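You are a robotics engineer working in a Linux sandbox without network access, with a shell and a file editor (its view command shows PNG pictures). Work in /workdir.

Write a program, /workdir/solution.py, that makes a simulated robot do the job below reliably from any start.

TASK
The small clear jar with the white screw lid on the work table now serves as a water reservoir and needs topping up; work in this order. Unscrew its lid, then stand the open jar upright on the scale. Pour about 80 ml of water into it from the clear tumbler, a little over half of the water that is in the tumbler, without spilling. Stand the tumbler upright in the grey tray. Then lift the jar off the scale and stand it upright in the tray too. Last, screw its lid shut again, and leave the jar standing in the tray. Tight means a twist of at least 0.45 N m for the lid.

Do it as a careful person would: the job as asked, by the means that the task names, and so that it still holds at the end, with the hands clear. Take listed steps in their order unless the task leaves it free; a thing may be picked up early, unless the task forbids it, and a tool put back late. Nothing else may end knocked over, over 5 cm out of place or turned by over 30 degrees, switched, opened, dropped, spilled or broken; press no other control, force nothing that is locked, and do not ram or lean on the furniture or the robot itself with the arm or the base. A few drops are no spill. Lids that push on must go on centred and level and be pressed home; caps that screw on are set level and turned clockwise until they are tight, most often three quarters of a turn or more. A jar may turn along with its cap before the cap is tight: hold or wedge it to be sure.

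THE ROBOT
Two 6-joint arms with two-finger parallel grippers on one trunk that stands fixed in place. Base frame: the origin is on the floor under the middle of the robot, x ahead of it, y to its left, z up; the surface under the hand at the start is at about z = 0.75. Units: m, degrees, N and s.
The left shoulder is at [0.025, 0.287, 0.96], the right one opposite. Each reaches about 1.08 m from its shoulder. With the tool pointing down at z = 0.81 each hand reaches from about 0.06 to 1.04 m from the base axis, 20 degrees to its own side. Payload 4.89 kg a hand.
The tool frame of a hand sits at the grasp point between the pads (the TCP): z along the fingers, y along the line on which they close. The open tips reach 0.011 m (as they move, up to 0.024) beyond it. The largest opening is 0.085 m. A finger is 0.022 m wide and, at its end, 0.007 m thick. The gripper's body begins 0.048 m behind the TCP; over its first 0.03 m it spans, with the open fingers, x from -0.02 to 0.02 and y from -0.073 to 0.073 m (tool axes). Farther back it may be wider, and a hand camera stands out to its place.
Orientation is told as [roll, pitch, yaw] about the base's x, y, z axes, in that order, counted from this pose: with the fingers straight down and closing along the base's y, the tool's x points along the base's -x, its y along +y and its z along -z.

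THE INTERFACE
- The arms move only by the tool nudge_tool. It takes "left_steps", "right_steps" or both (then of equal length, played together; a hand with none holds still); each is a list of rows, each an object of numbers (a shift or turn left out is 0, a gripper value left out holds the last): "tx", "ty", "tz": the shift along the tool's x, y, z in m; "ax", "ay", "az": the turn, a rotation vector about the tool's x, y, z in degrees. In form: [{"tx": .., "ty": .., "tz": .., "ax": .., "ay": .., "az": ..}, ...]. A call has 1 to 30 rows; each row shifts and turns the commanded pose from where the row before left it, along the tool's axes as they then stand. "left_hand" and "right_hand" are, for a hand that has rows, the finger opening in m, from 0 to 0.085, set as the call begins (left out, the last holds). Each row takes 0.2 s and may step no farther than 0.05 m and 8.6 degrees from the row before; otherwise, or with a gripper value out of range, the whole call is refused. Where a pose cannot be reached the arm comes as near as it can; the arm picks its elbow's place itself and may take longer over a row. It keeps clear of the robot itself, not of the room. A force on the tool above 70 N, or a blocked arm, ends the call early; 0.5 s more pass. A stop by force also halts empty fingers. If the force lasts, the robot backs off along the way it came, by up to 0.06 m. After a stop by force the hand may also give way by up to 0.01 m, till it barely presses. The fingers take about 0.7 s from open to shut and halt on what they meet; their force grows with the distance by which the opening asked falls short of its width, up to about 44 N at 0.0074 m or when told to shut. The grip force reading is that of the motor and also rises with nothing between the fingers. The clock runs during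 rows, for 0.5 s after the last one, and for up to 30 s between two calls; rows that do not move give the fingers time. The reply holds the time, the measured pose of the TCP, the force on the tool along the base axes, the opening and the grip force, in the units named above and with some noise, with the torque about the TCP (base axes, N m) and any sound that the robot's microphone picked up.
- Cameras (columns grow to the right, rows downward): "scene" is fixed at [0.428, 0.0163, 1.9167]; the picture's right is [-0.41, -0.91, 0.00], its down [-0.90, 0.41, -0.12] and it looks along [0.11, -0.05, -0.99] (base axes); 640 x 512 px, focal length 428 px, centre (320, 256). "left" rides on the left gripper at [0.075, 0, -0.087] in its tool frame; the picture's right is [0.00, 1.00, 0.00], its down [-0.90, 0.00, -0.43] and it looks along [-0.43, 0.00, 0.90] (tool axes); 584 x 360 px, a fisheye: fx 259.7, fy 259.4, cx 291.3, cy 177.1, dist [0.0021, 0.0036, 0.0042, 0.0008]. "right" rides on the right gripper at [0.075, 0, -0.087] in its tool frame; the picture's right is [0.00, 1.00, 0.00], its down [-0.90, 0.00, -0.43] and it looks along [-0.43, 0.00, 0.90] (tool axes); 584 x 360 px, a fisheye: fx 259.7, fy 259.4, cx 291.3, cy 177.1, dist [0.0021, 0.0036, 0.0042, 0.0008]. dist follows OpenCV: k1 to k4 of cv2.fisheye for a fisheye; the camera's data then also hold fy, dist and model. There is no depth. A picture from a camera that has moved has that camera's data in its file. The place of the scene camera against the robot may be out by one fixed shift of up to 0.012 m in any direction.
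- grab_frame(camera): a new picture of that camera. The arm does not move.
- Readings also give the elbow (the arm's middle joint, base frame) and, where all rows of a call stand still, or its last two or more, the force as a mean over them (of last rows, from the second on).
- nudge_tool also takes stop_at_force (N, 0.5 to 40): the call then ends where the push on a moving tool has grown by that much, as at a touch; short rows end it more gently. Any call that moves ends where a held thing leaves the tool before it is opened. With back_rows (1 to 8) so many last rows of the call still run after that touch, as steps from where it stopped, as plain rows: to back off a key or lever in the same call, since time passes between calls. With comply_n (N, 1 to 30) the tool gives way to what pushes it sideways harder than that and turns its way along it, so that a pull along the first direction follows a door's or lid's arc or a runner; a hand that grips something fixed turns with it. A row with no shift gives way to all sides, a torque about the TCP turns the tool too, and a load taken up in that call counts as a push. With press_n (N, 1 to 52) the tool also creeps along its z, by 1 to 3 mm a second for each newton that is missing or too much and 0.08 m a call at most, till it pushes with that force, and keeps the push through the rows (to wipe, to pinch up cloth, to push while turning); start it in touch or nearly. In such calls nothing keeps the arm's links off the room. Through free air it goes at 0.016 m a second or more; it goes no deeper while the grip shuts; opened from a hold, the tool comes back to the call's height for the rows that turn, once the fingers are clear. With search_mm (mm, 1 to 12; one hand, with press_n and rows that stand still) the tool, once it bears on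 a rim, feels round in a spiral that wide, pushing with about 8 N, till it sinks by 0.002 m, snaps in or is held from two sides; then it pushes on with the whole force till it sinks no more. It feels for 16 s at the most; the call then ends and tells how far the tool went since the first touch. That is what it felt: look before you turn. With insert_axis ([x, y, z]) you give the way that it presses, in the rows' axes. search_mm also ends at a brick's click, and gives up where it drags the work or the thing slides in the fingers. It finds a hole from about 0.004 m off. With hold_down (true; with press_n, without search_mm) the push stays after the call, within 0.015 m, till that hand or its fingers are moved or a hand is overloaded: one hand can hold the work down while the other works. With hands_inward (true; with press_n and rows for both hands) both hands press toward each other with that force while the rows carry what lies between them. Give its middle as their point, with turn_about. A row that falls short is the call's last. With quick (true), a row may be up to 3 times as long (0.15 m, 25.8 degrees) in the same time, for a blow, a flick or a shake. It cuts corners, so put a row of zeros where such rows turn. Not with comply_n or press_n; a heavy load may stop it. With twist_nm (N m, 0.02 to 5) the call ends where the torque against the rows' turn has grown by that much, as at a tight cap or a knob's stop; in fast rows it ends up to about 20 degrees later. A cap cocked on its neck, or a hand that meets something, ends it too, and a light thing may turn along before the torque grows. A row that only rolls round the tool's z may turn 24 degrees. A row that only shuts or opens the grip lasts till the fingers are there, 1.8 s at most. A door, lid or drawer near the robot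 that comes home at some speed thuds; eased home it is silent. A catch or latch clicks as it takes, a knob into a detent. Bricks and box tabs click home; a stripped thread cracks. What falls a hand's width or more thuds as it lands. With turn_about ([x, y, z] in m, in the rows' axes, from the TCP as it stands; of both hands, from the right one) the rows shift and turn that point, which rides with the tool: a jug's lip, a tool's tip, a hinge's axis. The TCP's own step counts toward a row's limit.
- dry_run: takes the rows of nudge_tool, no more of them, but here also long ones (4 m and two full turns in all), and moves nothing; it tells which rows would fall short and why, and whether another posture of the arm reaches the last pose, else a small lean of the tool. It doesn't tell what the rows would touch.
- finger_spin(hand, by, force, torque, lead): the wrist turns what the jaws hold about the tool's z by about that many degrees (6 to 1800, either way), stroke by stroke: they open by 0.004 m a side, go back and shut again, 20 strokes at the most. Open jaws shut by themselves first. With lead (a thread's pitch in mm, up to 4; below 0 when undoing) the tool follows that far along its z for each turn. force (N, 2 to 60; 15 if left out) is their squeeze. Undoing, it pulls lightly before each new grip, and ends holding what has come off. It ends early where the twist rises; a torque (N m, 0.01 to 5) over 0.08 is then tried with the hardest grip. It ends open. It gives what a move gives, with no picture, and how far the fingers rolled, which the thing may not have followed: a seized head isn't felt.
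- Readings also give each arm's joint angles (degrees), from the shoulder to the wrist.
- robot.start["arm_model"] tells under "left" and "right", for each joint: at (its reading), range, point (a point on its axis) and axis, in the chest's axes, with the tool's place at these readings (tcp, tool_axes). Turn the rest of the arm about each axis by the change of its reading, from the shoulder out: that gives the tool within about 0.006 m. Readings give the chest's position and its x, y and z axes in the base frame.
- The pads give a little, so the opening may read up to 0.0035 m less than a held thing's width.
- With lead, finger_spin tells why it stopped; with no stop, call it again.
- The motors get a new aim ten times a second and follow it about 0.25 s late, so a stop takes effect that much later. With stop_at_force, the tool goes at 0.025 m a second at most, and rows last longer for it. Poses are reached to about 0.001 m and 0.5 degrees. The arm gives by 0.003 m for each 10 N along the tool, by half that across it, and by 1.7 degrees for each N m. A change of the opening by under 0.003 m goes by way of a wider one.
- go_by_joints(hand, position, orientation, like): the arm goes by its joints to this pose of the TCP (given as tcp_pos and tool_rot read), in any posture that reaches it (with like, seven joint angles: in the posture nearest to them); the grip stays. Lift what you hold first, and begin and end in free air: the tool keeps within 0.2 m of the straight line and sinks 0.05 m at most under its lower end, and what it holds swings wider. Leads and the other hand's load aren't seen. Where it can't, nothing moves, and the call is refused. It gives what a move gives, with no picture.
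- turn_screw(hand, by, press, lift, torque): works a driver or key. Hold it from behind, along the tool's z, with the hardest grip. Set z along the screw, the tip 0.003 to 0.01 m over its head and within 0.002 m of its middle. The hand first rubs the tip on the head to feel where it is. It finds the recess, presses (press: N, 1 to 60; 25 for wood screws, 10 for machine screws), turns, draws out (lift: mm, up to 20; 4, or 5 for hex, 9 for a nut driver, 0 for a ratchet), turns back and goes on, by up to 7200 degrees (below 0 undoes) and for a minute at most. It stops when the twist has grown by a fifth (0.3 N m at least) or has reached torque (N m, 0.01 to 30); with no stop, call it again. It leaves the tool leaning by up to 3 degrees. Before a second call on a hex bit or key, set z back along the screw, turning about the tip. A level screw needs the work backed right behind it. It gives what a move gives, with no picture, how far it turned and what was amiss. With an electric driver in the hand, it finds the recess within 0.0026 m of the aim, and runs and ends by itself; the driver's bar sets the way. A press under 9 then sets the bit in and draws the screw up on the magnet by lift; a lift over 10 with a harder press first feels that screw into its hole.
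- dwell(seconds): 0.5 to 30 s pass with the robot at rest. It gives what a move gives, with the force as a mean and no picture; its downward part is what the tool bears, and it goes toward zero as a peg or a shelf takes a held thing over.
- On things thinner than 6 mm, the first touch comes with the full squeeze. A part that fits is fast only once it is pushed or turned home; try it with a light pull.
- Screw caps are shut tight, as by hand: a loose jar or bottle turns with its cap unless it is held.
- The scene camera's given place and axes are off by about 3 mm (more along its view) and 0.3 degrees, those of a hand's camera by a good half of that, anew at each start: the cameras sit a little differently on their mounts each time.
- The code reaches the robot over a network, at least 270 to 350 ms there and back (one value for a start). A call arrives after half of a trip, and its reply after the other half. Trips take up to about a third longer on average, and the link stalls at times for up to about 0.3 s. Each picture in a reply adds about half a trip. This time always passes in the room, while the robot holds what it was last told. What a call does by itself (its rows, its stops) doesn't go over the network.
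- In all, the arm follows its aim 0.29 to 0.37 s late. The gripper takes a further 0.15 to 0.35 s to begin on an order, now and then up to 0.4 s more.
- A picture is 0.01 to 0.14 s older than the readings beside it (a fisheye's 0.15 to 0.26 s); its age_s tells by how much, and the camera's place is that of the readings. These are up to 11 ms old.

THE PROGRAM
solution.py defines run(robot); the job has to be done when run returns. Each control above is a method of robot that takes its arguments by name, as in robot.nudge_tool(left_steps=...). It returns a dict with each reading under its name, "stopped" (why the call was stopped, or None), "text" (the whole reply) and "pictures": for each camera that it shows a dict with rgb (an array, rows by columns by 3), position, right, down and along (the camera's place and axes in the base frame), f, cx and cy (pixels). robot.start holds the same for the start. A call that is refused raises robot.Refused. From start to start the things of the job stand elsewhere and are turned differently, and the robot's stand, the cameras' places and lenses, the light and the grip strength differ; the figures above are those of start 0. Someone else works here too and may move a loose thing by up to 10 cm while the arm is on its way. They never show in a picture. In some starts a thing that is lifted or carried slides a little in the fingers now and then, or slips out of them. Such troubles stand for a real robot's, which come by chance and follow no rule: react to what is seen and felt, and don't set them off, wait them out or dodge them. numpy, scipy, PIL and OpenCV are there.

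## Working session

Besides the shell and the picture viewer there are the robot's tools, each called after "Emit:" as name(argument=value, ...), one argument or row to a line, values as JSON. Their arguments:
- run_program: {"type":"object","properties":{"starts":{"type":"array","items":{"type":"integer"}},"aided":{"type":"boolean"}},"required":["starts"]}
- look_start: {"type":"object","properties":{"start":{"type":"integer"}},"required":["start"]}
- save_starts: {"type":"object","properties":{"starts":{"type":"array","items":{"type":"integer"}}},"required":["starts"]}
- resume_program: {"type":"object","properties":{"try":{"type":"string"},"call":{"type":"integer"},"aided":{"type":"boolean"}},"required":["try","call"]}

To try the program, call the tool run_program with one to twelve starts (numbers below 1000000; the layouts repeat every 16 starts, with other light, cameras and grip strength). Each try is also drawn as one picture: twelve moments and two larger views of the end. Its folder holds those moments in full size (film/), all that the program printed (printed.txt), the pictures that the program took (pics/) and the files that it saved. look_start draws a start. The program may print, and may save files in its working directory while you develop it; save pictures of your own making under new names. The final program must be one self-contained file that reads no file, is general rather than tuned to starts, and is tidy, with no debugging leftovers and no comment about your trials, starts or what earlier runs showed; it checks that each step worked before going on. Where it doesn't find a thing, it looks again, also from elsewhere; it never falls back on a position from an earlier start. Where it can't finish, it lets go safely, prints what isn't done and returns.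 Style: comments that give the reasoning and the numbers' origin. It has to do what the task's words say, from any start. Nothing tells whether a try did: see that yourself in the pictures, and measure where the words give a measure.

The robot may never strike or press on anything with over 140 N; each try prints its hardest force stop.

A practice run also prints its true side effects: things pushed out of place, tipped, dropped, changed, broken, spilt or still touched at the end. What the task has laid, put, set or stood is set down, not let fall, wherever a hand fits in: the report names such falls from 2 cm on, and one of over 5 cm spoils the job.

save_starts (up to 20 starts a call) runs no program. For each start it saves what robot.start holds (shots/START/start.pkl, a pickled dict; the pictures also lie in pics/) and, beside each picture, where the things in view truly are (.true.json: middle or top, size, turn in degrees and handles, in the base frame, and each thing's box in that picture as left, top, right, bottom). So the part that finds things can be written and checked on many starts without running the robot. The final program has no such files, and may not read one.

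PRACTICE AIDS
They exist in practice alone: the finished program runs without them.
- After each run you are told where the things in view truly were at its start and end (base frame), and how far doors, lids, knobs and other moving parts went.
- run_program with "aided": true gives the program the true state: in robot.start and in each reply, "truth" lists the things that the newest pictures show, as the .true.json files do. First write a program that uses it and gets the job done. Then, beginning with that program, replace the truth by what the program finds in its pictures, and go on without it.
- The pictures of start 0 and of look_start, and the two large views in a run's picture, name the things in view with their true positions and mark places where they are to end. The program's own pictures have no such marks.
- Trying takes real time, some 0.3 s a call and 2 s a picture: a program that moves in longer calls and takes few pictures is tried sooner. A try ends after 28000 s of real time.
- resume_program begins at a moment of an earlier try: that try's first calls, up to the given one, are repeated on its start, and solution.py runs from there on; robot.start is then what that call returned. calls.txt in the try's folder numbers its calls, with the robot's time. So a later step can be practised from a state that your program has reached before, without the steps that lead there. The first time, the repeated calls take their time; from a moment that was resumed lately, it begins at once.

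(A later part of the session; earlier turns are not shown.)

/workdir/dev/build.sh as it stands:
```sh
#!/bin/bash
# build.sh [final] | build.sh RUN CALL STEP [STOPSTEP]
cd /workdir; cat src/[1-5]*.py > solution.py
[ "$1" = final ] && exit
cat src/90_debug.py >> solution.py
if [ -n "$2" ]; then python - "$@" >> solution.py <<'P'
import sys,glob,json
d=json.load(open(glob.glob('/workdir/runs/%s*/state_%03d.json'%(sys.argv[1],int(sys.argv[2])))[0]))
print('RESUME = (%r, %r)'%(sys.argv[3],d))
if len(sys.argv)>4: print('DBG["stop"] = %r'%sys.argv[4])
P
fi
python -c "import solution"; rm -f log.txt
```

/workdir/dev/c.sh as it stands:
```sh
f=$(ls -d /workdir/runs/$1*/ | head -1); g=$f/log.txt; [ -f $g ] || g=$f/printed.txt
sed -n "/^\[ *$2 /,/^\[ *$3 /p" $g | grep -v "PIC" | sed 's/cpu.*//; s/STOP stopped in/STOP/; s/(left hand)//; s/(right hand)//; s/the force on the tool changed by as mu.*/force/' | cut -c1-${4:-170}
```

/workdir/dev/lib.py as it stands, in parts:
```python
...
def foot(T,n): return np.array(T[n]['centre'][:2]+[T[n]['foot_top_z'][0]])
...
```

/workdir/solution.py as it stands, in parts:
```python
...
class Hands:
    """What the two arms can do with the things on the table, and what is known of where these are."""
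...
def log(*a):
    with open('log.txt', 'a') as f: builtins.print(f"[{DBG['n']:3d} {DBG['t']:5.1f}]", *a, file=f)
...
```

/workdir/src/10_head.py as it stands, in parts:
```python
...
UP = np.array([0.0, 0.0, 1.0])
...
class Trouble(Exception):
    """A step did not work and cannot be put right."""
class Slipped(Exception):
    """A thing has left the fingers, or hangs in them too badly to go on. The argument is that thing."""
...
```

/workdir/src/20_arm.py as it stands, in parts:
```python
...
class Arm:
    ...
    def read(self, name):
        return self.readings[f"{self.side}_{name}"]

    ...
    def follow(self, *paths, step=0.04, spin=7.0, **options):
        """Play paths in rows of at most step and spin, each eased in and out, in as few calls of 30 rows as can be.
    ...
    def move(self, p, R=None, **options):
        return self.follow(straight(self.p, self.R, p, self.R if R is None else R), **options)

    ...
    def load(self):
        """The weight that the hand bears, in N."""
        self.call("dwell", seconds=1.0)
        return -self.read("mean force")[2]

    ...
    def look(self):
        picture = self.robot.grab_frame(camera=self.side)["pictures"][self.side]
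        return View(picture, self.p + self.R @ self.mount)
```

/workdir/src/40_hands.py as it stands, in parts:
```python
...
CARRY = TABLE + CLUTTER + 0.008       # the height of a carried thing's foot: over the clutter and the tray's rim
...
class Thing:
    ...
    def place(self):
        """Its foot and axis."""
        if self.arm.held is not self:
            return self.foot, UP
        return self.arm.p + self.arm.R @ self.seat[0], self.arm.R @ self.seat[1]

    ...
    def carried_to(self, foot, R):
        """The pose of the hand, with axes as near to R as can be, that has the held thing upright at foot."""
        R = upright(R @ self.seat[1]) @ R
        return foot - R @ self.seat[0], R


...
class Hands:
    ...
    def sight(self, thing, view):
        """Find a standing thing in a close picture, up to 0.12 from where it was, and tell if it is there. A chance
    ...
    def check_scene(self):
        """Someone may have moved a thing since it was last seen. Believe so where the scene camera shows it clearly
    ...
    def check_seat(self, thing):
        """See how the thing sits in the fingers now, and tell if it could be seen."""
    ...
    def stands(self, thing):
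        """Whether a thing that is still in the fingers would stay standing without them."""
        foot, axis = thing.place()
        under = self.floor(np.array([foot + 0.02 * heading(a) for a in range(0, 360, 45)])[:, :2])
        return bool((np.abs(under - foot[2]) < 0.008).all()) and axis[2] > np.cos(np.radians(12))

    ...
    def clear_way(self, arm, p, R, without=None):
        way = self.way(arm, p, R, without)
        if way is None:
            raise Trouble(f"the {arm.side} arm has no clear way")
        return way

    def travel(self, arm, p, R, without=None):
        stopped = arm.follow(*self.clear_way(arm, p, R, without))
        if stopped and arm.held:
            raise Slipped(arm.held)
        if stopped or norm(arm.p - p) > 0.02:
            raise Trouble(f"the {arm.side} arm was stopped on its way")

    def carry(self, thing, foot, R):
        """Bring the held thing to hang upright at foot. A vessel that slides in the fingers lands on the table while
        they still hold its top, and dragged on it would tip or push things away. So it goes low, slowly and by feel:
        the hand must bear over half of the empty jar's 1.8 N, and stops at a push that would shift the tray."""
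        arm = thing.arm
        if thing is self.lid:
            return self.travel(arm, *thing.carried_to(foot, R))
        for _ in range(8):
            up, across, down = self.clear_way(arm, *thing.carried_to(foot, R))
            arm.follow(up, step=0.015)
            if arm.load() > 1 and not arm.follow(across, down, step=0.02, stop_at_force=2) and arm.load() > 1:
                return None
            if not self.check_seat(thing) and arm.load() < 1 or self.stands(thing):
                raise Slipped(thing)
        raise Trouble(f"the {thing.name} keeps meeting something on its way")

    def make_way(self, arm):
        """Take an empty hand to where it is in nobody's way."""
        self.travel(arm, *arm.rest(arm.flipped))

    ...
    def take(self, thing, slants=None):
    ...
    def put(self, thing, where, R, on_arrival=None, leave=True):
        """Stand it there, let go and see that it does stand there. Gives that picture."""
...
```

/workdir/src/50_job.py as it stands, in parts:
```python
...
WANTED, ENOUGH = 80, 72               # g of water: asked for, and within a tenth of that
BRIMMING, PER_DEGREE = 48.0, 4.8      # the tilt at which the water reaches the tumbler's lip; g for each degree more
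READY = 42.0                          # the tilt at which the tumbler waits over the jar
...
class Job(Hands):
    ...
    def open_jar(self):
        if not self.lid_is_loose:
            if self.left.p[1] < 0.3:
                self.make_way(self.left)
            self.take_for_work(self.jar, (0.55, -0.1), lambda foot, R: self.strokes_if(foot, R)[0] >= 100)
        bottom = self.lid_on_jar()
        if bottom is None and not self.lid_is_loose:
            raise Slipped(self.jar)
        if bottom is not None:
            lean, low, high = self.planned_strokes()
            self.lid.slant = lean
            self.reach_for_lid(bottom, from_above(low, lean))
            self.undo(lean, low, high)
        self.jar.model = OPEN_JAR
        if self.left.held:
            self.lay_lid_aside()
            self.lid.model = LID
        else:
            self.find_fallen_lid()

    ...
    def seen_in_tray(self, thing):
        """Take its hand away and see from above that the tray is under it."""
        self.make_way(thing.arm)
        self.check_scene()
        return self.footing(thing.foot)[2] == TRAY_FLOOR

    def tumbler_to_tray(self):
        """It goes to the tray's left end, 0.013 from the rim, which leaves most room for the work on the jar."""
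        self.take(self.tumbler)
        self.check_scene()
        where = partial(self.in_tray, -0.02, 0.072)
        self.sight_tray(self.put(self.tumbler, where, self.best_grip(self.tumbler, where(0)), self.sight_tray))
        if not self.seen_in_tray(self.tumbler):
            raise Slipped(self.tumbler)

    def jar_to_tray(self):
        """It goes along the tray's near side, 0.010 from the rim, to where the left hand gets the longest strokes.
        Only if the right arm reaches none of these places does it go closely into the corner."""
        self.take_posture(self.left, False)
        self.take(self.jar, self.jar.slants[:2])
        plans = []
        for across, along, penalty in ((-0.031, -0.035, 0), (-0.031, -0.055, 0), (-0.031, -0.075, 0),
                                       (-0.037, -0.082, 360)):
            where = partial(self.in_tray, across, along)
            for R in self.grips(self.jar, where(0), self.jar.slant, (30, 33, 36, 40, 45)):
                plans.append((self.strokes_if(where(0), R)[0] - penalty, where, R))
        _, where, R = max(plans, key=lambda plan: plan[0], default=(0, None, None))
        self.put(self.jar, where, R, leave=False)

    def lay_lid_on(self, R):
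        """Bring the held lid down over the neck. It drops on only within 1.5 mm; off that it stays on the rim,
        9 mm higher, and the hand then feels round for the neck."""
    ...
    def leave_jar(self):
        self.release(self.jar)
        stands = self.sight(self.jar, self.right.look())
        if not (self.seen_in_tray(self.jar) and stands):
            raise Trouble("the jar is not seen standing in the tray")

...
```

```bash
cd /workdir; python - <<'E'
def sub(f,a,b):
    s=open(f).read(); assert s.count(a)==1,(f,a,s.count(a)); open(f,'w').write(s.replace(a,b))
s=open('src/40_hands.py').read()
a=s.index('    def carry(self'); b=s.index('    def make_way')
s=s[:a]+'''    def carry(self, thing, foot, R):
        """Bring the held thing to hang upright at foot. A vessel that slides in the fingers lands on the table while
        they still hold its top, and dragged on it would tip or push things away. So it goes low, slowly and by feel:
        the hand must bear over half of the empty jar's 1.8 N, and stops at a push of 0.5 N, since 1 N moves the tray.
        After a stop it goes on 6 mm higher than before."""
        arm = thing.arm
        if thing is self.lid:
            return self.travel(arm, *thing.carried_to(foot, R))
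        for _ in range(8):
            up, across, down = self.clear_way(arm, *thing.carried_to(foot, R))
            arm.follow(up, step=0.015)
            if arm.load() > 1 and not arm.follow(across, down, step=0.02, stop_at_force=0.5) and arm.load() > 1:
                return None
            if not self.check_seat(thing) and arm.load() < 1 or self.stands(thing):
                raise Slipped(thing)
            arm.move(arm.p + (max(CARRY - thing.place()[0][2], 0) + 0.006) * UP, step=0.015)
        raise Trouble(f"the {thing.name} keeps meeting something on its way")

'''+s[b:]
open('src/40_hands.py','w').write(s)
sub('src/50_job.py','BRIMMING, PER_DEGREE = 48.0, 4.8 ','BRIMMING, PER_DEGREE = 48.3, 4.8 ')
sub('src/50_job.py','''        """Take its hand away and see from above that the tray is under it."""
        self.make_way(thing.arm)
''','''        """See from above that the tray is under it."""
''')
sub('src/50_job.py','''        if not self.seen_in_tray(self.tumbler):
''','''        self.make_way(self.left)
        if not self.seen_in_tray(self.tumbler):
''')
sub('src/50_job.py','''        self.take(self.jar, self.jar.slants[:2])
''','''        self.take(self.jar, self.jar.slants[:2])
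        self.check_scene()
''')
sub('src/50_job.py','''        self.put(self.jar, where, R, leave=False)
''','''        self.put(self.jar, where, R, leave=False)
        if not self.seen_in_tray(self.jar):
            raise Slipped(self.jar)
''')
sub('src/50_job.py','''        stands = self.sight(self.jar, self.right.look())
''','''        stands = self.sight(self.jar, self.right.look())
        self.make_way(self.right)
''')
E
bash dev/build.sh; cd dev; grep -n "go_by_joints\|Refused" mock.py | head; (python gen.py plain 0 10 > g0.txt 2>&1 &  python gen.py move 200 210 > g1.txt 2>&1; wait); cut -c1-20,60-330 g0.txt g1.txt
```

```text
3:class Refused(Exception): pass
5:    Refused=Refused
81:    def go_by_joints(s,hand,position,orientation,like):
0 [0.05, 0.0] [0.49, ::  0 0 414s [8, 103, 35, 101, 32, 43, 79, 13] cpu 18 113 40 high 0.04 ['j1', (0, -115, 60), 't45', 't16', 'j1', (25, -65, 15), 'l25'] {} [] ['Done.']
1 [0.0, 0.0] [0.49, :  1 1 325s [8, 73, 33, 61, 31, 43, 63, 13] cpu 20 87 35 high 0.04 ['j1', (0, -115, 60), 't16', 'j1', (0, -115, 60), 'l0'] {} [] ['Done.']
2 [0.05, -0.05] [0.58] ::  2 2 356s [8, 75, 35, 64, 33, 42, 85, 12] cpu 15 99 35 high 0.04 ['j1', (0, -115, 60), 't16', 'j1', (25, -55, 5), 'l25'] {} [] ['Done.']
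3 [0.05, -0.05] [0.5] ::  3 3 342s [8, 78, 38, 63, 32, 42, 69, 12] cpu 16 91 35 high 0.04 ['j1', (0, -115, 60), 't16', 'j1', (25, -70, 20), 'l25'] {} [] ['Done.']
4 [0.05, 0.05] [0.57] ::  4 4 340s [8, 77, 32, 66, 33, 42, 70, 13] cpu 13 91 35 high 0.04 ['j1', (0, -115, 60), 't16', 'j1', (15, -90, 30), 'l15'] {} [] ['Done.']
5 [0.05, 0.05] [0.53 ::  5 5 369s [8, 89, 39, 68, 33, 43, 78, 13] cpu 13 98 35 high 0.04 ['j7', (0, -85, 60), 't16', 'j1', (15, -65, 20), 'l15'] {'arms': (5, 'open_jar')} [] ['Done.']
6 [0.0, 0.0] [0.46,  ::  6 6 350s [8, 89, 40, 61, 32, 43, 64, 13] cpu 21 92 35 high 0.04 ['j7', (0, -85, 55), 't16', 'j1', (0, -115, 60), 'l0'] {} [] ['Done.']
7 [0.05, 0.0] [0.55,::  7 7 349s [8, 79, 40, 64, 32, 43, 71, 13] cpu 17 91 35 high 0.04 ['j1', (0, -115, 60), 't16', 'j1', (25, -75, 20), 'l25'] {} [] ['Done.']
8 [0.05, -0.05] [0.705] ::  8 8 354s [8, 101, 34, 54, 32, 43, 70, 12] cpu 17 97 36 high 0.04 ['j1', (0, -115, 60), 't16', 'j1', (25, -70, 20), 'l25'] {} [] ['Done.']
9 [0.0, 0.05] [0.44,] ::  9 9 347s [8, 86, 38, 55, 32, 44, 72, 13] cpu 16 95 35 high 0.04 ['j7', (0, -70, 60), 't16', 'j1', (15, -95, 30), 'l15'] {'arms': (5, 'open_jar')} [] ['Done.']
200 [-0.05, 0.0] [0.6.2] :: 200 200 339s [8, 80, 34, 68, 32, 42, 64, 12] cpu 24 90 37 high 0.04 ['j7', 'j1', (0, -115, 60), 't16', 't16', 'j1', (0, -115, 60), 'l0'] {} ['moved jar [ 0.56 -0.17]', 'moved tumbler [ 0.35 -0.05]'] ['Done.']
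201 [-0.05, 0.05] [003] :: 201 201 349s [8, 88, 39, 63, 32, 42, 64, 12] cpu 22 94 37 high 0.04 ['j7', 'j7', (0, -65, 60), 't16', 't16', 'j1', (0, -115, 60), 'l0'] {} ['moved jar [ 0.41 -0.15]', 'moved tumbler [0.43 0.18]'] ['Done.']
202 [-0.05, 0.0] [0.8] :: 202 202 355s [8, 92, 38, 64, 32, 44, 63, 13] cpu 23 94 37 high 0.04 ['j7', 'j7', (0, -80, 60), 't16', 't16', 'j1', (0, -115, 60), 'l0'] {} ['moved jar [ 0.44 -0.22]', 'moved tumbler [0.4  0.08]'] ['Done.']
203 [-0.05, 0.05] [01.46] :: 203 203 397s [8, 96, 43, 98, 32, 43, 63, 13] cpu 29 107 41 high 0.04 ['j50', 'j7', (0, -95, 45), 't45', 't45', 't16', 'j1', (0, -115, 60), 'l0'] {} ['moved jar [ 0.47 -0.34]', 'moved tumbler [0.35 0.07]'] ['Done.']
204 [0.05, 0.0] [0.474] :: 204 204 392s [8, 128, 35, 62, 33, 43, 71, 12] cpu 21 105 41 high 0.04 ['j1', 'j50', 'j1', (0, -115, 60), 't16', 't16', 'j1', (25, -75, 20), 'l25'] {} ['moved jar [ 0.4 -0.5]', 'moved tumbler [0.52 0.3 ]'] ['Done.']
205 [0.0, 0.05] [0.4] :: 205 205 380s [8, 78, 36, 108, 32, 42, 63, 13] cpu 24 102 41 high 0.04 ['j1', 'j1', (0, -115, 60), 't16', 't45', 't16', 'j1', (0, -115, 60), 'l0'] {} ['moved jar [ 0.45 -0.02]', 'moved tumbler [0.35 0.18]'] ['Done.']
206 [0.0, 0.05] [0.4] :: 206 206 334s [8, 80, 31, 64, 31, 43, 63, 13] cpu 22 90 37 high 0.04 ['j1', 'j1', (0, -115, 60), 't16', 't16', 'j1', (0, -115, 60), 'l0'] {} ['moved jar [0.54 0.13]', 'moved tumbler [0.46 0.29]'] ['Done.']
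207 [-0.05, -0.05] [5.14] :: 207 207 332s [8, 79, 33, 58, 32, 44, 65, 12] cpu 21 90 37 high 0.04 ['j1', 'j1', (0, -115, 60), 't16', 't16', 'j1', (0, -115, 60), 'l0'] {} ['moved jar [ 0.49 -0.1 ]', 'moved tumbler [0.49 0.14]'] ['Done.']
208 [0.05, 0.05] [0. :: 208 208 337s [8, 80, 35, 56, 32, 42, 72, 12] cpu 18 93 37 high 0.04 ['j1', 'j1', (0, -115, 60), 't16', 't16', 'j1', (25, -80, 20), 'l25'] {} ['moved jar [0.5  0.18]', 'moved tumbler [0.66 0.26]'] ['Done.']
209 [0.05, -0.05] [0.04] :: 209 209 347s [8, 77, 36, 68, 32, 44, 70, 13] cpu 16 92 37 high 0.04 ['j1', 'j1', (0, -115, 60), 't16', 't16', 'j1', (25, -70, 20), 'l25'] {} ['moved jar [ 0.56 -0.21]', 'moved tumbler [ 0.42 -0.02]'] ['Done.']
```

```bash
cd /workdir; bash dev/build.sh 037_start61004 83 tumbler_to_tray; cat >> solution.py <<'E'
_carry = Hands.carry
DONE = set()
def carry(s, thing, foot, R):
    if thing is not s.lid and thing.name not in DONE:
        DONE.add(thing.name); a = thing.arm
        thing.seat = (thing.seat[0] + 0.014 * UP @ a.R, thing.seat[1]); log('FAKE SEAT', thing.name)
        if thing is s.tumbler: a.move(a.p - 0.014 * UP)
    return _carry(s, thing, foot, R)
Hands.carry = carry
E
```

```text
(no output)
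```

Emit:
resume_program(
  try="037_start61004",
  call=83,
  aided=true,
)

```text
start 61004: the program ran to its end; ended at 464 s after 89 calls; force stops 0; side effects: none; picture: runs/040_start61004/film.png
truly, at the start (base frame, m): silica gel jar middle [0.397, -0.326, 0.809], turned 172.0 degrees; kitchen scale pan top [0.728, 0.06, 0.768], turned -90.0 degrees; tumbler middle [0.368, 0.049, 0.796], turned -131.0 degrees; print tray top [0.935, 0.18, 0.753], turned -90.0 degrees; lid middle [0.397, -0.326, 0.864], turned 172.0 degrees; pliers middle [0.688, -0.408, 0.758], turned -20.0 degrees; sanding block middle [0.66, -0.52, 0.765], turned 5.0 degrees; kitchen scale tare button middle [0.624, 0.005, 0.769], slid to -0.0 (shut 0.0, open 0.002)
truly, at the end (base frame, m): silica gel jar middle [0.912, 0.144, 0.813], turned -100.0 degrees; kitchen scale pan top [0.728, 0.06, 0.768], turned -90.0 degrees; tumbler middle [0.926, 0.252, 0.8], turned -110.0 degrees; sanding block middle [0.66, -0.52, 0.765], turned 5.0 degrees; pliers middle [0.688, -0.408, 0.758], turned -20.0 degrees; marker pen middle [0.645, -0.66, 0.759], turned -78.0 degrees; sponge middle [0.835, -0.535, 0.766]; scrap cup middle [0.79, -0.67, 0.783], turned -90.0 degrees; printed gear middle [0.64, -0.182, 0.759], turned -56.0 degrees; printed gear middle [0.688, -0.175, 0.759], turned -73.0 degrees; printed gear middle [0.66, -0.13, 0.759], turned -90.0 degrees
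truly, parts that move: kitchen scale tare button slides from 0 (shut) to 2 (open) mm: -0 at the start, -0 to -0 on the way, -0 at the end
The jar has slipped or shifted; taking it again.
Done.
```

```bash
cd /workdir; bash dev/c.sh 040_start61004 83 135 400 | sed "s/'left_contact_force': \[[^]]*\], //; s/'right_contact_force': \[[^]]*\], //" | cut -c1-190
```

```text
[ 83   0.0] ===== tumbler_to_tray
[ 84   0.0] check_scene ([[0.9341, 0.1805, -0.15], [0.7089, 0.0599, 0.0]], [(0.29, [0.7316, 0.0636]), (0.29, [0.7312, 0.0633]), (0.54, [0.4827, 0.206]), (0.54, [0.4827, 0.206])]) 
[ 84   0.0] FAKE SEAT tumbler
[ 85 244.3]   L 3  p [0.7098, 0.2007, 0.8242] w 0.0753 F [-0.1, 0.0, -3.4] Tz 0.02  
[ 86 245.9]   L 3  p [0.7098, 0.2007, 0.8243] w 0.0753 F [0.3, 0.9, -3.7] Tz 0.01  
[ 87 247.8] dwell {'left_mean force': [0.07, 0.19, -3.41], 'right_mean force': [-0.01, 0.09, -0.11]}
[ 88 253.5]   L 18 {'stop_at_force': 0.5} p [0.8158, 0.2259, 0.8241] w 0.0753 F [0.9, -0.2, -2.9] Tz -0.03 STOP row 8 : force
[ 89 253.5] search_held (0.28, 'foot', [0.8287, 0.2208, 0.7726], 'shift', [0.0107, -0.0038, -0.0148], 'lean', [-5.0, 1.8]) 
[ 90 256.9]   L 4  p [0.8157, 0.2261, 0.8449] w 0.0753 F [0.5, -0.1, -3.2] Tz 0.0  
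[ 91 258.8] dwell {'left_mean force': [0.28, 0.19, -3.53], 'right_mean force': [0.04, -0.13, -0.01]}
[ 92 269.5]   L 22 {'stop_at_force': 0.5} p [0.9057, 0.2525, 0.8411] w 0.0753 F [0.0, -0.6, -2.9] Tz 0.0  
[ 93 271.3] dwell {'left_mean force': [0.09, 0.02, -3.54], 'right_mean force': [-0.09, 0.0, -0.06]}
[ 94 271.3] sight_tray [0.9473, 0.1784, -3.6375] 
[ 95 274.0]   L 4  p [0.9236, 0.2524, 0.8404] w 0.0753 F [0.5, 0.7, -2.4] Tz 0.01  
[ 96 276.9]   L 10 {'stop_at_force': 5} p [0.9233, 0.2522, 0.8118] w 0.0753 F [0.6, 0.2, -4.1] Tz -0.01  
[ 97 279.2]   L 22 {'stop_at_force': 3.0} p [0.9231, 0.2521, 0.8078] w 0.0753 F [0.5, 0.1, -2.1] Tz 0.04 STOP row 7 : force
[ 98 280.9]   L 1 {'left_hand': 0.085} p [0.9231, 0.252, 0.808] w 0.0852 F [0.8, 0.4, -0.6] Tz 0.0  
[ 99 283.2]   L 7  p [0.853, 0.2561, 0.8223] w 0.0852 F [-0.6, 0.9, -0.1] Tz -0.01  
[100 283.2] sight ('tumbler', True, [0.9272, 0.2516, 0.754], [(0.28, [0.9272, 0.2516]), (0.28, [0.9272, 0.2516])]) 
[100 283.2] sight_tray [0.9427, 0.1793, -1.3875] 
[101 288.2]   L 13  p [0.6212, 0.4519, 1.0502] w 0.0852 F [-0.1, 0.5, -1.1] Tz -0.04  
[102 288.2] check_scene ([[0.9427, 0.1793, -1.3875], [0.7089, 0.0599, 0.0]], [(0.38, [0.9292, 0.2586]), (0.38, [0.9292, 0.2586]), (0.54, [0.4827, 0.206]), (0.54, [0.4827, 0.206])]) 
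[102 288.2] ===== jar_to_tray
[103 291.5]   L 3  p [0.6196, 0.4499, 1.0494] w 0.0852 F [-1.0, -0.1, 0.4] Tz 0.03  
[104 295.0]   L 0  p [0.5205, 0.4698, 1.1206] w 0.0852 F [0.6, 0.8, -0.1] Tz 0.01  
[104 295.0] choose_grip ('jar', 1, -153) 
[105 298.4]   R 10  p [0.6566, 0.0246, 0.9466] w 0.0852 F [0.4, 0.5, 0.4] Tz -0.03  
[106 298.4] sight ('jar', True, [0.7254, 0.0599, 0.768], [(0.45, [0.7255, 0.0598]), (0.45, [0.7254, 0.0599])]) 
[107 301.4]   R 5  p [0.6581, 0.0256, 0.8611] w 0.0852 F [-0.3, 0.0, -0.2] Tz 0.03  
[108 301.4] sight ('jar', True, [0.7255, 0.0596, 0.768], [(0.48, [0.7256, 0.0596]), (0.48, [0.7255, 0.0596])]) 
[109 305.2]   R 8  p [0.7204, 0.0566, 0.8457] w 0.0852 F [0.4, -0.1, 1.2] Tz 0.0  
[110 305.2] sight ('jar', True, [0.7259, 0.0597, 0.768], [(0.43, [0.7259, 0.0597]), (0.43, [0.726, 0.0597])]) 
[111 308.6]   R 1 {'right_hand': 0.0} p [0.7204, 0.0566, 0.8459] w 0.0709 F [-0.6, 0.9, -0.3] Tz -0.05  
[112 308.6] check_scene ([[0.9427, 0.1793, -1.3875], [0.7089, 0.0599, 0.0]], [(0.38, [0.9292, 0.2586]), (0.38, [0.9292, 0.2585]), (0.55, [0.4827, 0.206]), (0.55, [0.4827, 0.206])]) 
[112 308.6] FAKE SEAT jar
[113 319.9]   R 3  p [0.7201, 0.0565, 0.8526] w 0.0703 F [-0.1, 0.6, 0.5] Tz -0.02  
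[114 321.7] dwell {'left_mean force': [0.05, -0.12, -0.07], 'right_mean force': [-0.03, 0.04, 2.25]}
[115 321.7] search_held (0.36, 'foot', [0.7279, 0.0599, 0.767], 'shift', [0.002, 0.001, -0.0217], 'lean', [-0.5, -0.2]) 
[115 321.7] PRINT The jar has slipped or shifted; taking it again.
[116 324.5]   R 10 {'stop_at_force': 3.0} p [0.72, 0.0565, 0.8526] w 0.0703 F [-0.5, 0.0, 1.5] Tz 0.02 STOP row 3 : force
[117 326.1]   R 1 {'right_hand': 0.085} p [0.72, 0.0565, 0.8526] w 0.0852 F [0.1, 0.6, 0.1] Tz 0.0  
[118 328.5]   R 7  p [0.6578, 0.0252, 0.8673] w 0.0852 F [0.1, 0.4, 0.1] Tz -0.01  
[118 328.5] choose_grip ('jar', 1, -153) 
[119 330.6]   R 4  p [0.6588, 0.0234, 0.9454] w 0.0852 F [-0.1, -0.2, 0.0] Tz 0.02  
[120 330.6] sight ('jar', True, [0.7256, 0.0594, 0.768], [(0.47, [0.7256, 0.0594]), (0.47, [0.7256, 0.0594])]) 
[121 333.7]   R 5  p [0.6584, 0.0252, 0.8611] w 0.0852 F [0.3, 0.0, -0.2] Tz 0.01  
[122 333.7] sight ('jar', True, [0.7261, 0.0599, 0.768], [(0.48, [0.7261, 0.0599]), (0.48, [0.7261, 0.0599])]) 
[123 337.4]   R 8  p [0.7214, 0.0584, 0.847] w 0.0852 F [-0.4, 0.6, -0.3] Tz 0.0  
[124 337.4] sight ('jar', True, [0.7256, 0.0591, 0.768], [(0.39, [0.7256, 0.0591]), (0.39, [0.7255, 0.0591])]) 
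[125 339.9]   R 2  p [0.7202, 0.057, 0.8461] w 0.0852 F [-0.7, -0.2, 0.6] Tz 0.0  
[126 342.3]   R 1 {'right_hand': 0.0} p [0.7199, 0.057, 0.8462] w 0.0705 F [-0.2, -0.2, 0.0] Tz -0.04  
[127 342.3] check_scene ([[0.9427, 0.1793, -1.3875], [0.7089, 0.0599, 0.0]], [(0.38, [0.9292, 0.2586]), (0.38, [0.9292, 0.2585]), (0.55, [0.4827, 0.206]), (0.55, [0.4827, 0.206])]) 
[128 353.3]   R 4  p [0.7196, 0.0568, 0.8656] w 0.0705 F [-0.4, -0.6, -2.7] Tz 0.01  
[129 355.2] dwell {'left_mean force': [0.04, 0.17, 0.06], 'right_mean force': [-0.13, 0.23, -2.68]}
[130 364.4]   R 13 {'stop_at_force': 0.5} p [0.9062, 0.1408, 0.8647] w 0.0705 F [-1.0, 0.6, -2.0] Tz 0.01  
[131 366.2] dwell {'left_mean force': [-0.1, 0.0, 0.27], 'right_mean force': [-0.05, 0.08, -2.6]}
[132 369.0]   R 9 {'stop_at_force': 5} p [0.9063, 0.1398, 0.8373] w 0.0705 F [0.2, 0.1, -2.4] Tz -0.01  
[133 371.5]   R 22 {'stop_at_force': 3.0} p [0.9065, 0.14, 0.8321] w 0.0705 F [0.0, 0.0, -0.5] Tz 0.01 STOP row 9 : force
[134 373.1]   R 1 {'right_hand': 0.085} p [0.9064, 0.1401, 0.8321] w 0.085 F [-0.4, -0.6, -0.2] Tz -0.01  
```

View /workdir/runs/040_start61004/film.png

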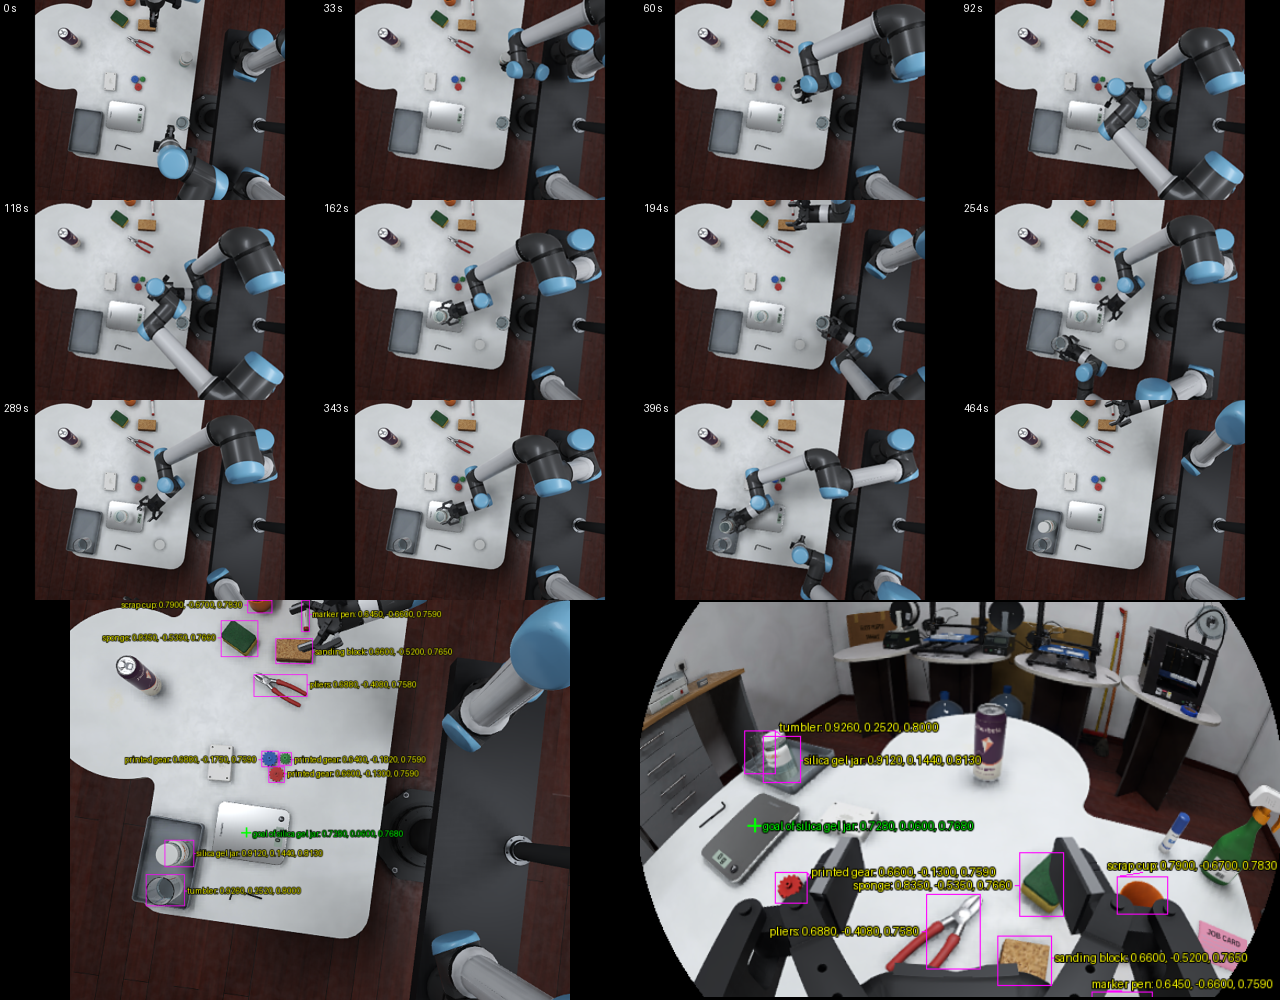

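```bash
cd /workdir; ls; ls dev src; wc -l src/*.py; cat dev/build.sh; awk 'length>120' src/[1-5]*.py
```

```text
dev
pics
runs
shots
solution.py
src
start0
dev:
a.png
aided1.py
b.png
bare.pkl
build.sh
c.sh
c1.py
c2.py
c3.py
c4.py
c5.py
clr.py
clr2.py
d1.py
d2.py
d3.py
d4.py
d5.py
data.py
disp.pkl
e1.py
e2.py
e3.py
e4.py
e5.py
e6.py
e7.py
e8.py
e_jar.txt
e_scale.txt
e_tray.txt
e_tum.txt
f1.py
f2.py
f3.py
flow.py
g0.txt
g1.txt
gen.py
grid.py
h1.py
h2.py
kin.py
lib.py
m0.png
m1.png
m2.png
m3.png
mk.sh
mock.py
mont.py
mv.py
o0.txt
o1.txt
ov.py
pm.py
pour1.py
pour2.py
pour_common.py
pr.sh
prof.py
pv.py
px.sh
px_head.py
rect.py
screw1.py
seat.py
src_before_flip
study.py
study2.py
study3.py
summ.py
sv.py
sv2.py
t1.py
t10.py
t11.py
t12.py
t13.py
t2.py
t3.py
t4.py
t5.py
t6.py
t7.py
t8.py
t9.py
tests.py
vs.py
x1.py
x2.py
x3.py
x_lib.py

src:
10_head.py
20_arm.py
30_sight.py
35_models.py
40_hands.py
50_job.py
90_debug.py
   69 src/10_head.py
  278 src/20_arm.py
  207 src/30_sight.py
  104 src/35_models.py
  401 src/40_hands.py
  479 src/50_job.py
  102 src/90_debug.py
 1640 total
#!/bin/bash
# build.sh [final] | build.sh RUN CALL STEP [STOPSTEP]
cd /workdir; cat src/[1-5]*.py > solution.py
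[ "$1" = final ] && exit
cat src/90_debug.py >> solution.py
if [ -n "$2" ]; then python - "$@" >> solution.py <<'P'
import sys,glob,json
d=json.load(open(glob.glob('/workdir/runs/%s*/state_%03d.json'%(sys.argv[1],int(sys.argv[2])))[0]))
print('RESUME = (%r, %r)'%(sys.argv[3],d))
if len(sys.argv)>4: print('DBG["stop"] = %r'%sys.argv[4])
P
fi
python -c "import solution"; rm -f log.txt
```

```bash
cd /workdir; cat src/10_head.py src/20_arm.py
```

```text
"""Top up the jar: unscrew it, pour 80 ml into it on the scale, stand tumbler and jar in the tray, screw it shut.

The right hand holds the jar from the side and reads the scale; the left hand works the lid from above and
the tumbler from the side. Lengths are in m, angles in degrees, places in the base frame.
"""
from contextlib import suppress
from functools import partial
from itertools import product, takewhile

import cv2
import numpy as np
from scipy import ndimage
from scipy.spatial.distance import cdist
from scipy.spatial.transform import Rotation

# Sizes of the things, as measured on them.
TABLE = 0.75
JAR_R, JAR_H, NECK_R = 0.036, 0.118, 0.0275
LID_R, LID_H, PITCH = 0.0305, 0.015, 0.0035
LID_SHUT, LID_LOOSE = 0.1065, 0.1092              # the lid's lower edge over the jar's foot: tight, and laid on
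TUMBLER_R, TUMBLER_H = 0.039, 0.092
SCALE_HALF, SCALE_TOP = np.array([0.109, 0.084]), TABLE + 0.018      # its x runs from the display to the pan
DISPLAY_HALF, DISPLAY_X, PAN_X = (0.0125, 0.031), -0.086, 0.018
TRAY_HALF = np.array([0.084, 0.129])              # to the outside of its rim; the floor is 0.007 less all round
TRAY_FLOOR, TRAY_RIM = TABLE + 0.004, TABLE + 0.030
CLUTTER = 0.03                                    # the tools and parts that lie about are no higher

UP = np.array([0.0, 0.0, 1.0])
OPEN = 0.085


class Trouble(Exception):
    """A step did not work and cannot be put right."""


class Slipped(Exception):
    """A thing has left the fingers, or hangs in them too badly to go on. The argument is that thing."""


def at(xy, z):
    return np.array([xy[0], xy[1], z], float)


def heading(angle):
    """The level unit vector at this bearing."""
    return np.array([np.cos(np.radians(angle)), np.sin(np.radians(angle)), 0.0])


def bearing(v):
    return np.degrees(np.arctan2(v[1], v[0]))


def turn(axis, angle):
    return Rotation.from_rotvec(np.asarray(axis, float) * np.radians(angle)).as_matrix()


def turn_between(Ra, Rb):
    """The rotation vector (degrees, base axes) that takes Ra to Rb."""
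    return np.degrees(Rotation.from_matrix(Rb @ Ra.T).as_rotvec())


def upright(axis):
    """The least turn that makes this axis point up."""
    return turn(np.cross(axis, UP), np.degrees(1 / np.sinc(np.arccos(min(axis[2], 1.0)) / np.pi)))


def norm(v):
    return float(np.linalg.norm(v))


# ----------------------------------------------------------------------------------------------------------------
# The arms
# ----------------------------------------------------------------------------------------------------------------

# Link lengths, joint ranges and the right arm's base, from robot.start["arm_model"]; the left arm is its mirror.
UPPER, FORE, SIDE, WRIST, HAND = 0.425, 0.392, 0.134, 0.100, 0.242
SHOULDER = np.array([0.06, -0.42, 0.96])
RANGES = np.array([[-170, 170], [-95, 112], [2, 164], [-66, 273], [-170, 170], [-175, 175]], float)
TRUNK_FRONT, TRUNK_TOP = 0.18, 0.805              # the plate that bears the arms, as far as dry_run keeps off it
POINTING_DOWN = np.diag([-1.0, 1.0, -1.0])


def from_side(azimuth, dip):
    """Tool axes with the fingers pointing at this bearing, dip below level, the camera on top."""
    ahead, d = heading(azimuth), np.radians(dip)
    z = np.cos(d) * ahead - np.sin(d) * UP
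    x = np.sin(d) * ahead + np.cos(d) * UP
    return np.stack([x, np.cross(z, x), z], 1)


def from_above(azimuth, lean=0.0):
    """Tool axes with the fingers pointing down, leaning toward this bearing, the camera behind them."""
    return from_side(azimuth, 90.0 - lean) * [-1, -1, 1]


def dip_of(R):
    return -np.degrees(np.arcsin(np.clip(R[2, 2], -1, 1)))


def tip_reach(width):
    """How far the fingertips stand beyond the TCP: they swing forward from 0.011 to 0.024 as they close."""
    return float(np.interp(width, [0.0, 0.04, 0.061, 0.072, 0.085], [0.024, 0.0225, 0.019, 0.016, 0.011]))


def rod(a, b, radius, count):
    return np.c_[np.linspace(a, b, count), np.full(count, radius)]


def hand_balls(width):
    """The gripper as balls (x, y, z, radius) in the tool frame, measured from pictures of it."""
    half, tip = width / 2, tip_reach(width)
    balls = [[0.081, 0, -0.098, 0.020], [0.055, 0, -0.113, 0.011],       # the camera and its stalk
             [-0.039, 0, -0.098, 0.018], [-0.039, 0, -0.110, 0.018],     # the plug box opposite to it
             [0, 0, -0.115, 0.039], [0, 0, -0.150, 0.040]]
    for s in (1, -1):
        balls += [[0, s * half, tip - 0.010, 0.012], [0, s * half, tip - 0.028, 0.012], [0, s * 0.017, -0.072, 0.025]]
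        balls += list(rod([0, s * (half + 0.015), tip - 0.052], [0, s * 0.054, -0.082], 0.017, 4))
    return np.array(balls)


def upright_balls(radius, height):
    """A vessel with its foot at the origin as rings of small balls, which follow its wall and flat ends closely."""
    ring = np.array([heading(a) for a in range(0, 360, 30)] + [np.zeros(3)]) * (radius - 0.007)
    return np.vstack([np.c_[ring + z * UP, np.full(len(ring), 0.008)]
                      for z in np.linspace(0.008, height - 0.008, 1 + int(height / 0.016))])


def placed(balls, p, R=np.eye(3), margin=0.0):
    return np.c_[p + balls[:, :3] @ R.T, balls[:, 3] + margin]


def gap(a, b):
    """The least distance between two sets of balls."""
    return float((cdist(a[:, :3], b[:, :3]) - a[:, 3:] - b[:, 3]).min())


# A path is a function from 0..1 to a pose of the tool (p, R).

def straight(pa, Ra, pb, Rb):
    spin = turn_between(Ra, Rb)
    return lambda s: (pa + s * (pb - pa), turn(spin, s) @ Ra)


def pieces(path, step, spin):
    """Into how many equal pieces a path must be cut for none to shift by over step or turn by over spin."""
    poses = [path(s) for s in np.linspace(0, 1, 21)]
    return int(np.ceil(20 * max(max(norm(pb - pa) / step, norm(turn_between(Ra, Rb)) / spin)
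                                for (pa, Ra), (pb, Rb) in zip(poses, poses[1:])) - 1e-3))


def rows_through(poses):
    return [dict(zip(("tx", "ty", "tz", "ax", "ay", "az"),
                     map(float, np.r_[Ra.T @ (pb - pa), Ra.T @ turn_between(Ra, Rb)])))
            for (pa, Ra), (pb, Rb) in zip(poses, poses[1:])]


class Arm:
    """One arm: its readings, its kinematics and its moves."""

    def __init__(self, robot, readings, side):
        self.robot, self.readings, self.side = robot, readings, side
        self.mirror = np.array([1.0, 1.0 if side == "right" else -1.0, 1.0])
        self.mount = None                         # its camera's place in the tool frame
        self.held = None

    def read(self, name):
        return self.readings[f"{self.side}_{name}"]

    @property
    def p(self):
        return np.array(self.read("tcp_pos"))

    @property
    def R(self):
        return Rotation.from_euler("xyz", self.read("tool_rot"), degrees=True).as_matrix() @ POINTING_DOWN

    @property
    def width(self):
        return self.read("width")

    @property
    def twist(self):
        """The torque that resists a clockwise turn about the vertical."""
        return self.read("ft_torque")[2]

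    @property
    def flipped(self):
        """With the wrist flipped the forearm lies above a level hand, as a grip from the side needs; not flipped,
        a hand that points down reaches 0.2 m farther."""
        return self.read("joint angles")[5] < 0

    def solve(self, p, R, flipped):
        """Joint angles and the links as balls for a pose of the tool, elbow up; None if it is out of reach."""
        x, z = R[:, 0] * self.mirror, R[:, 2] * self.mirror
        w3 = p * self.mirror - HAND * z
        w = w3 - SHOULDER
        if np.hypot(w[0], w[1]) < SIDE + 0.01:
            return None
        q1 = bearing(w) - np.degrees(np.arcsin(SIDE / np.hypot(w[0], w[1])))
        out, across = heading(q1), heading(q1 + 90)
        sign = -1 if flipped else 1
        pitch = np.arctan2(-sign * (z @ out), -sign * z[2])
        link = np.cos(pitch) * out - np.sin(pitch) * UP
        a, b = (w - WRIST * link) @ out, (w - WRIST * link)[2]
        cos_elbow = (a * a + b * b - UPPER ** 2 - FORE ** 2) / (2 * UPPER * FORE)
        if abs(cos_elbow) > 1:
            return None
        q3 = np.arccos(cos_elbow)
        q2 = np.arctan2(a, b) - np.arctan2(FORE * np.sin(q3), UPPER + FORE * cos_elbow)
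        q4 = (np.degrees(q2 + q3 - pitch) + 76.5) % 360 - 76.5      # wrapped midway between the joint's two ends
        q5 = sign * np.arccos(np.clip(z @ across, -1, 1))
        q6 = np.arctan2(x @ np.cross(link, z), -x @ link)
        joints = np.array([q1, np.degrees(q2), np.degrees(q3), q4, np.degrees(q5), np.degrees(q6)])
        elbow = SHOULDER + UPPER * (np.sin(q2) * out + np.cos(q2) * UP)
        w2 = w3 - WRIST * link
        w1 = w2 - SIDE * across
        links = np.vstack([rod(SHOULDER - 0.15 * UP, SHOULDER, 0.07, 3),
                           rod(SHOULDER + SIDE * across, elbow + SIDE * across, 0.06, 6),
                           rod(elbow, w1, 0.048, 8), rod(w1 - 0.02 * across, w2, 0.043, 4),
                           rod(w2 - 0.02 * link, w3, 0.043, 3), rod(w3 - 0.02 * z, w3 + 0.06 * z, 0.043, 3)])
        links[:, :3] *= self.mirror
        return joints, links

    def shape(self, p, R, width=OPEN, bend=10.0):
        """The whole arm as balls, or None if the pose is not comfortably in reach: the elbow bent by at least
        bend, no joint near its end, the wrist well off its singular line, the hand clear of its own arm."""
        solved = self.solve(p, R, self.flipped)
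        if solved is None:
            return None
        q, links = solved
        if (q < RANGES[:, 0] + 5).any() or (q > RANGES[:, 1] - 5).any() or q[2] < bend or not 22 < abs(q[4]) < 158:
            return None
        # The first 9 balls are the base and the upper arm, the next 8 the forearm, the last 6 the outer wrist.
        hand, (x, _, z, radius) = placed(hand_balls(width), p, R), links[-6:].T
        over_trunk = np.hypot(np.maximum(x - TRUNK_FRONT, 0), np.maximum(z - TRUNK_TOP, 0)) - radius
        if over_trunk.min() < 0.005 or x.min() < 0.07 or (links[3:, 2] - links[3:, 3]).min() < TABLE + CLUTTER:
            return None
        # The straighter the wrist's first joint, the sooner its housing meets the upper arm as the elbow folds.
        if q[2] > 143.5 + max(q[3], 0) / 7 or gap(links[:9], links[-6:]) < 0.015 or gap(links[:17], hand) < 0.015:
            return None
        return np.vstack([links, hand])

    def present_shape(self):
        hand = placed(hand_balls(self.width), self.p, self.R)
        solved = self.solve(self.p, self.R, self.flipped)
        return hand if solved is None else np.vstack([solved[1], hand])

    def swing(self, pa, Ra, pb, Rb, bulge):
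        """The path that takes the wrist round the arm's base, so that it never cuts through the part out of reach.
        bulge bends it sideways. A load changes its height from 0.09 to 0.17 off the higher end, which clears a jar
        there and keeps it low for the rest of the way."""
        spin, base = turn_between(Ra, Rb), SHOULDER * self.mirror
        start, end = (np.array([norm(w[:2]), bearing(w), w[2]])
                      for w in (pa - HAND * Ra[:, 2] - base, pb - HAND * Rb[:, 2] - base))
        aside = bulge * heading(bearing(pb - pa) + 90)
        slope = np.array([0.09, 0.17]) / max(norm(pb - pa), 0.17) if self.held else np.array([0, 1])
        slope = slope if pa[2] > pb[2] else 1 - slope[::-1]

        def path(s):
            (r, angle, _), z = start + s * (end - start), np.interp(s, slope, (start[2], end[2]))
            R = turn(spin, s) @ Ra
            return base + r * heading(angle) + z * UP + HAND * R[:, 2] + aside * np.sin(np.pi * s), R
        return path

    def screw(self, centre, angle):
        """The path that turns the tool about the upright line through centre, rising as the lid's thread does."""
        p, R = self.p, self.R
        return lambda s: (centre + turn(UP, s * angle) @ (p - centre) + s * angle / 360 * PITCH * UP,
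                          turn(UP, s * angle) @ R)

    def call(self, control, **arguments):
        """Returns why the call was stopped, or None. Fingers that have closed to well under the jar's neck, the
        narrowest that there is to hold, have lost their load."""
        reply = getattr(self.robot, control)(**arguments)
        self.readings.update(reply)
        if self.held and self.width < 2 * NECK_R - 0.01:
            raise Slipped(self.held)
        return reply["stopped"]

    def play(self, rows, **options):
        return self.call("nudge_tool", **{f"{self.side}_steps": rows}, **options)

    def follow(self, *paths, step=0.04, spin=7.0, **options):
        """Play paths in rows of at most step and spin, each eased in and out, in as few calls of 30 rows as can be.
        Returns why it stopped, or None."""
        calls = []
        for path in paths:
            full_rows = pieces(path, step, spin)
            parts = int(np.ceil(full_rows / 27))
            for k in range(parts):
                count = int(np.ceil(full_rows / parts)) + 2
                ease = np.minimum(3, np.minimum(np.arange(1, count + 1), np.arange(count, 0, -1)))
                rows = rows_through([path((k + s) / parts) for s in np.r_[0, np.cumsum(ease)] / ease.sum()])
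                if not calls or len(calls[-1]) + len(rows) > 30:
                    calls.append([])
                calls[-1] += rows
        return next(filter(None, (self.play(rows, **options) for rows in calls)), None)

    def move(self, p, R=None, **options):
        return self.follow(straight(self.p, self.R, p, self.R if R is None else R), **options)

    def settle(self, p, R, within=0.001):
        """Correct the small miss that is left after a move. The joints have some play, so a full correction
        would overshoot."""
        if pieces(straight(self.p, self.R, p, R), 0.008, 4) > 1:
            self.move(p, R, step=0.012, spin=4)
        for _ in range(4):
            if norm(p - self.p) < within and norm(turn_between(self.R, R)) < 600 * within:
                return
            self.play(rows_through([straight(self.p, self.R, p, R)(s) for s in (0, 0.4, 0.8)]))

    def touch(self, shift, force=3.0, step=0.0012):
        """Creep along shift till the push grows by force, and tell if it did. The stop comes 0.3 s late, which at
        the usual pace is under 2 mm or about 10 N."""
        return self.move(self.p + shift, step=step, stop_at_force=force) is not None

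    def load(self):
        """The weight that the hand bears, in N."""
        self.call("dwell", seconds=1.0)
        return -self.read("mean force")[2]

    def grip(self, width):
        self.play([{}], **{f"{self.side}_hand": float(width)})

    def rest(self, flipped):
        """A pose high up and out at the arm's own side. With the level hand turned in by 20 degrees, the tool swings
        0.18 wide between the two postures, of the 0.2 that go_by_joints allows."""
        if flipped:
            return np.array([0.62, -0.45, 1.05]) * self.mirror, from_side(20 * self.mirror[1], 15)
        return np.array([0.52, -0.47, 1.12]) * self.mirror, from_above(0)

    def change_posture(self):
        """Go from the one rest to the other. If the robot finds no way there, ask for a place a little higher."""
        flipped = not self.flipped
        rest, R = self.rest(flipped)
        angles = Rotation.from_matrix(R @ POINTING_DOWN).as_euler("xyz", degrees=True)
        for p in (rest + 0.02 * k * UP for k in range(4)):
            with suppress(self.robot.Refused):
                self.call("go_by_joints", hand=self.side, position=p.tolist(), orientation=angles.tolist(),
                          like=np.insert(self.solve(p, R, flipped)[0], 2, 0.0).tolist())
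            if self.flipped == flipped and norm(self.p - p) < 0.02:
                return
        raise Trouble(f"the {self.side} arm did not get into its posture")

    def look(self):
        picture = self.robot.grab_frame(camera=self.side)["pictures"][self.side]
        return View(picture, self.p + self.R @ self.mount)
```

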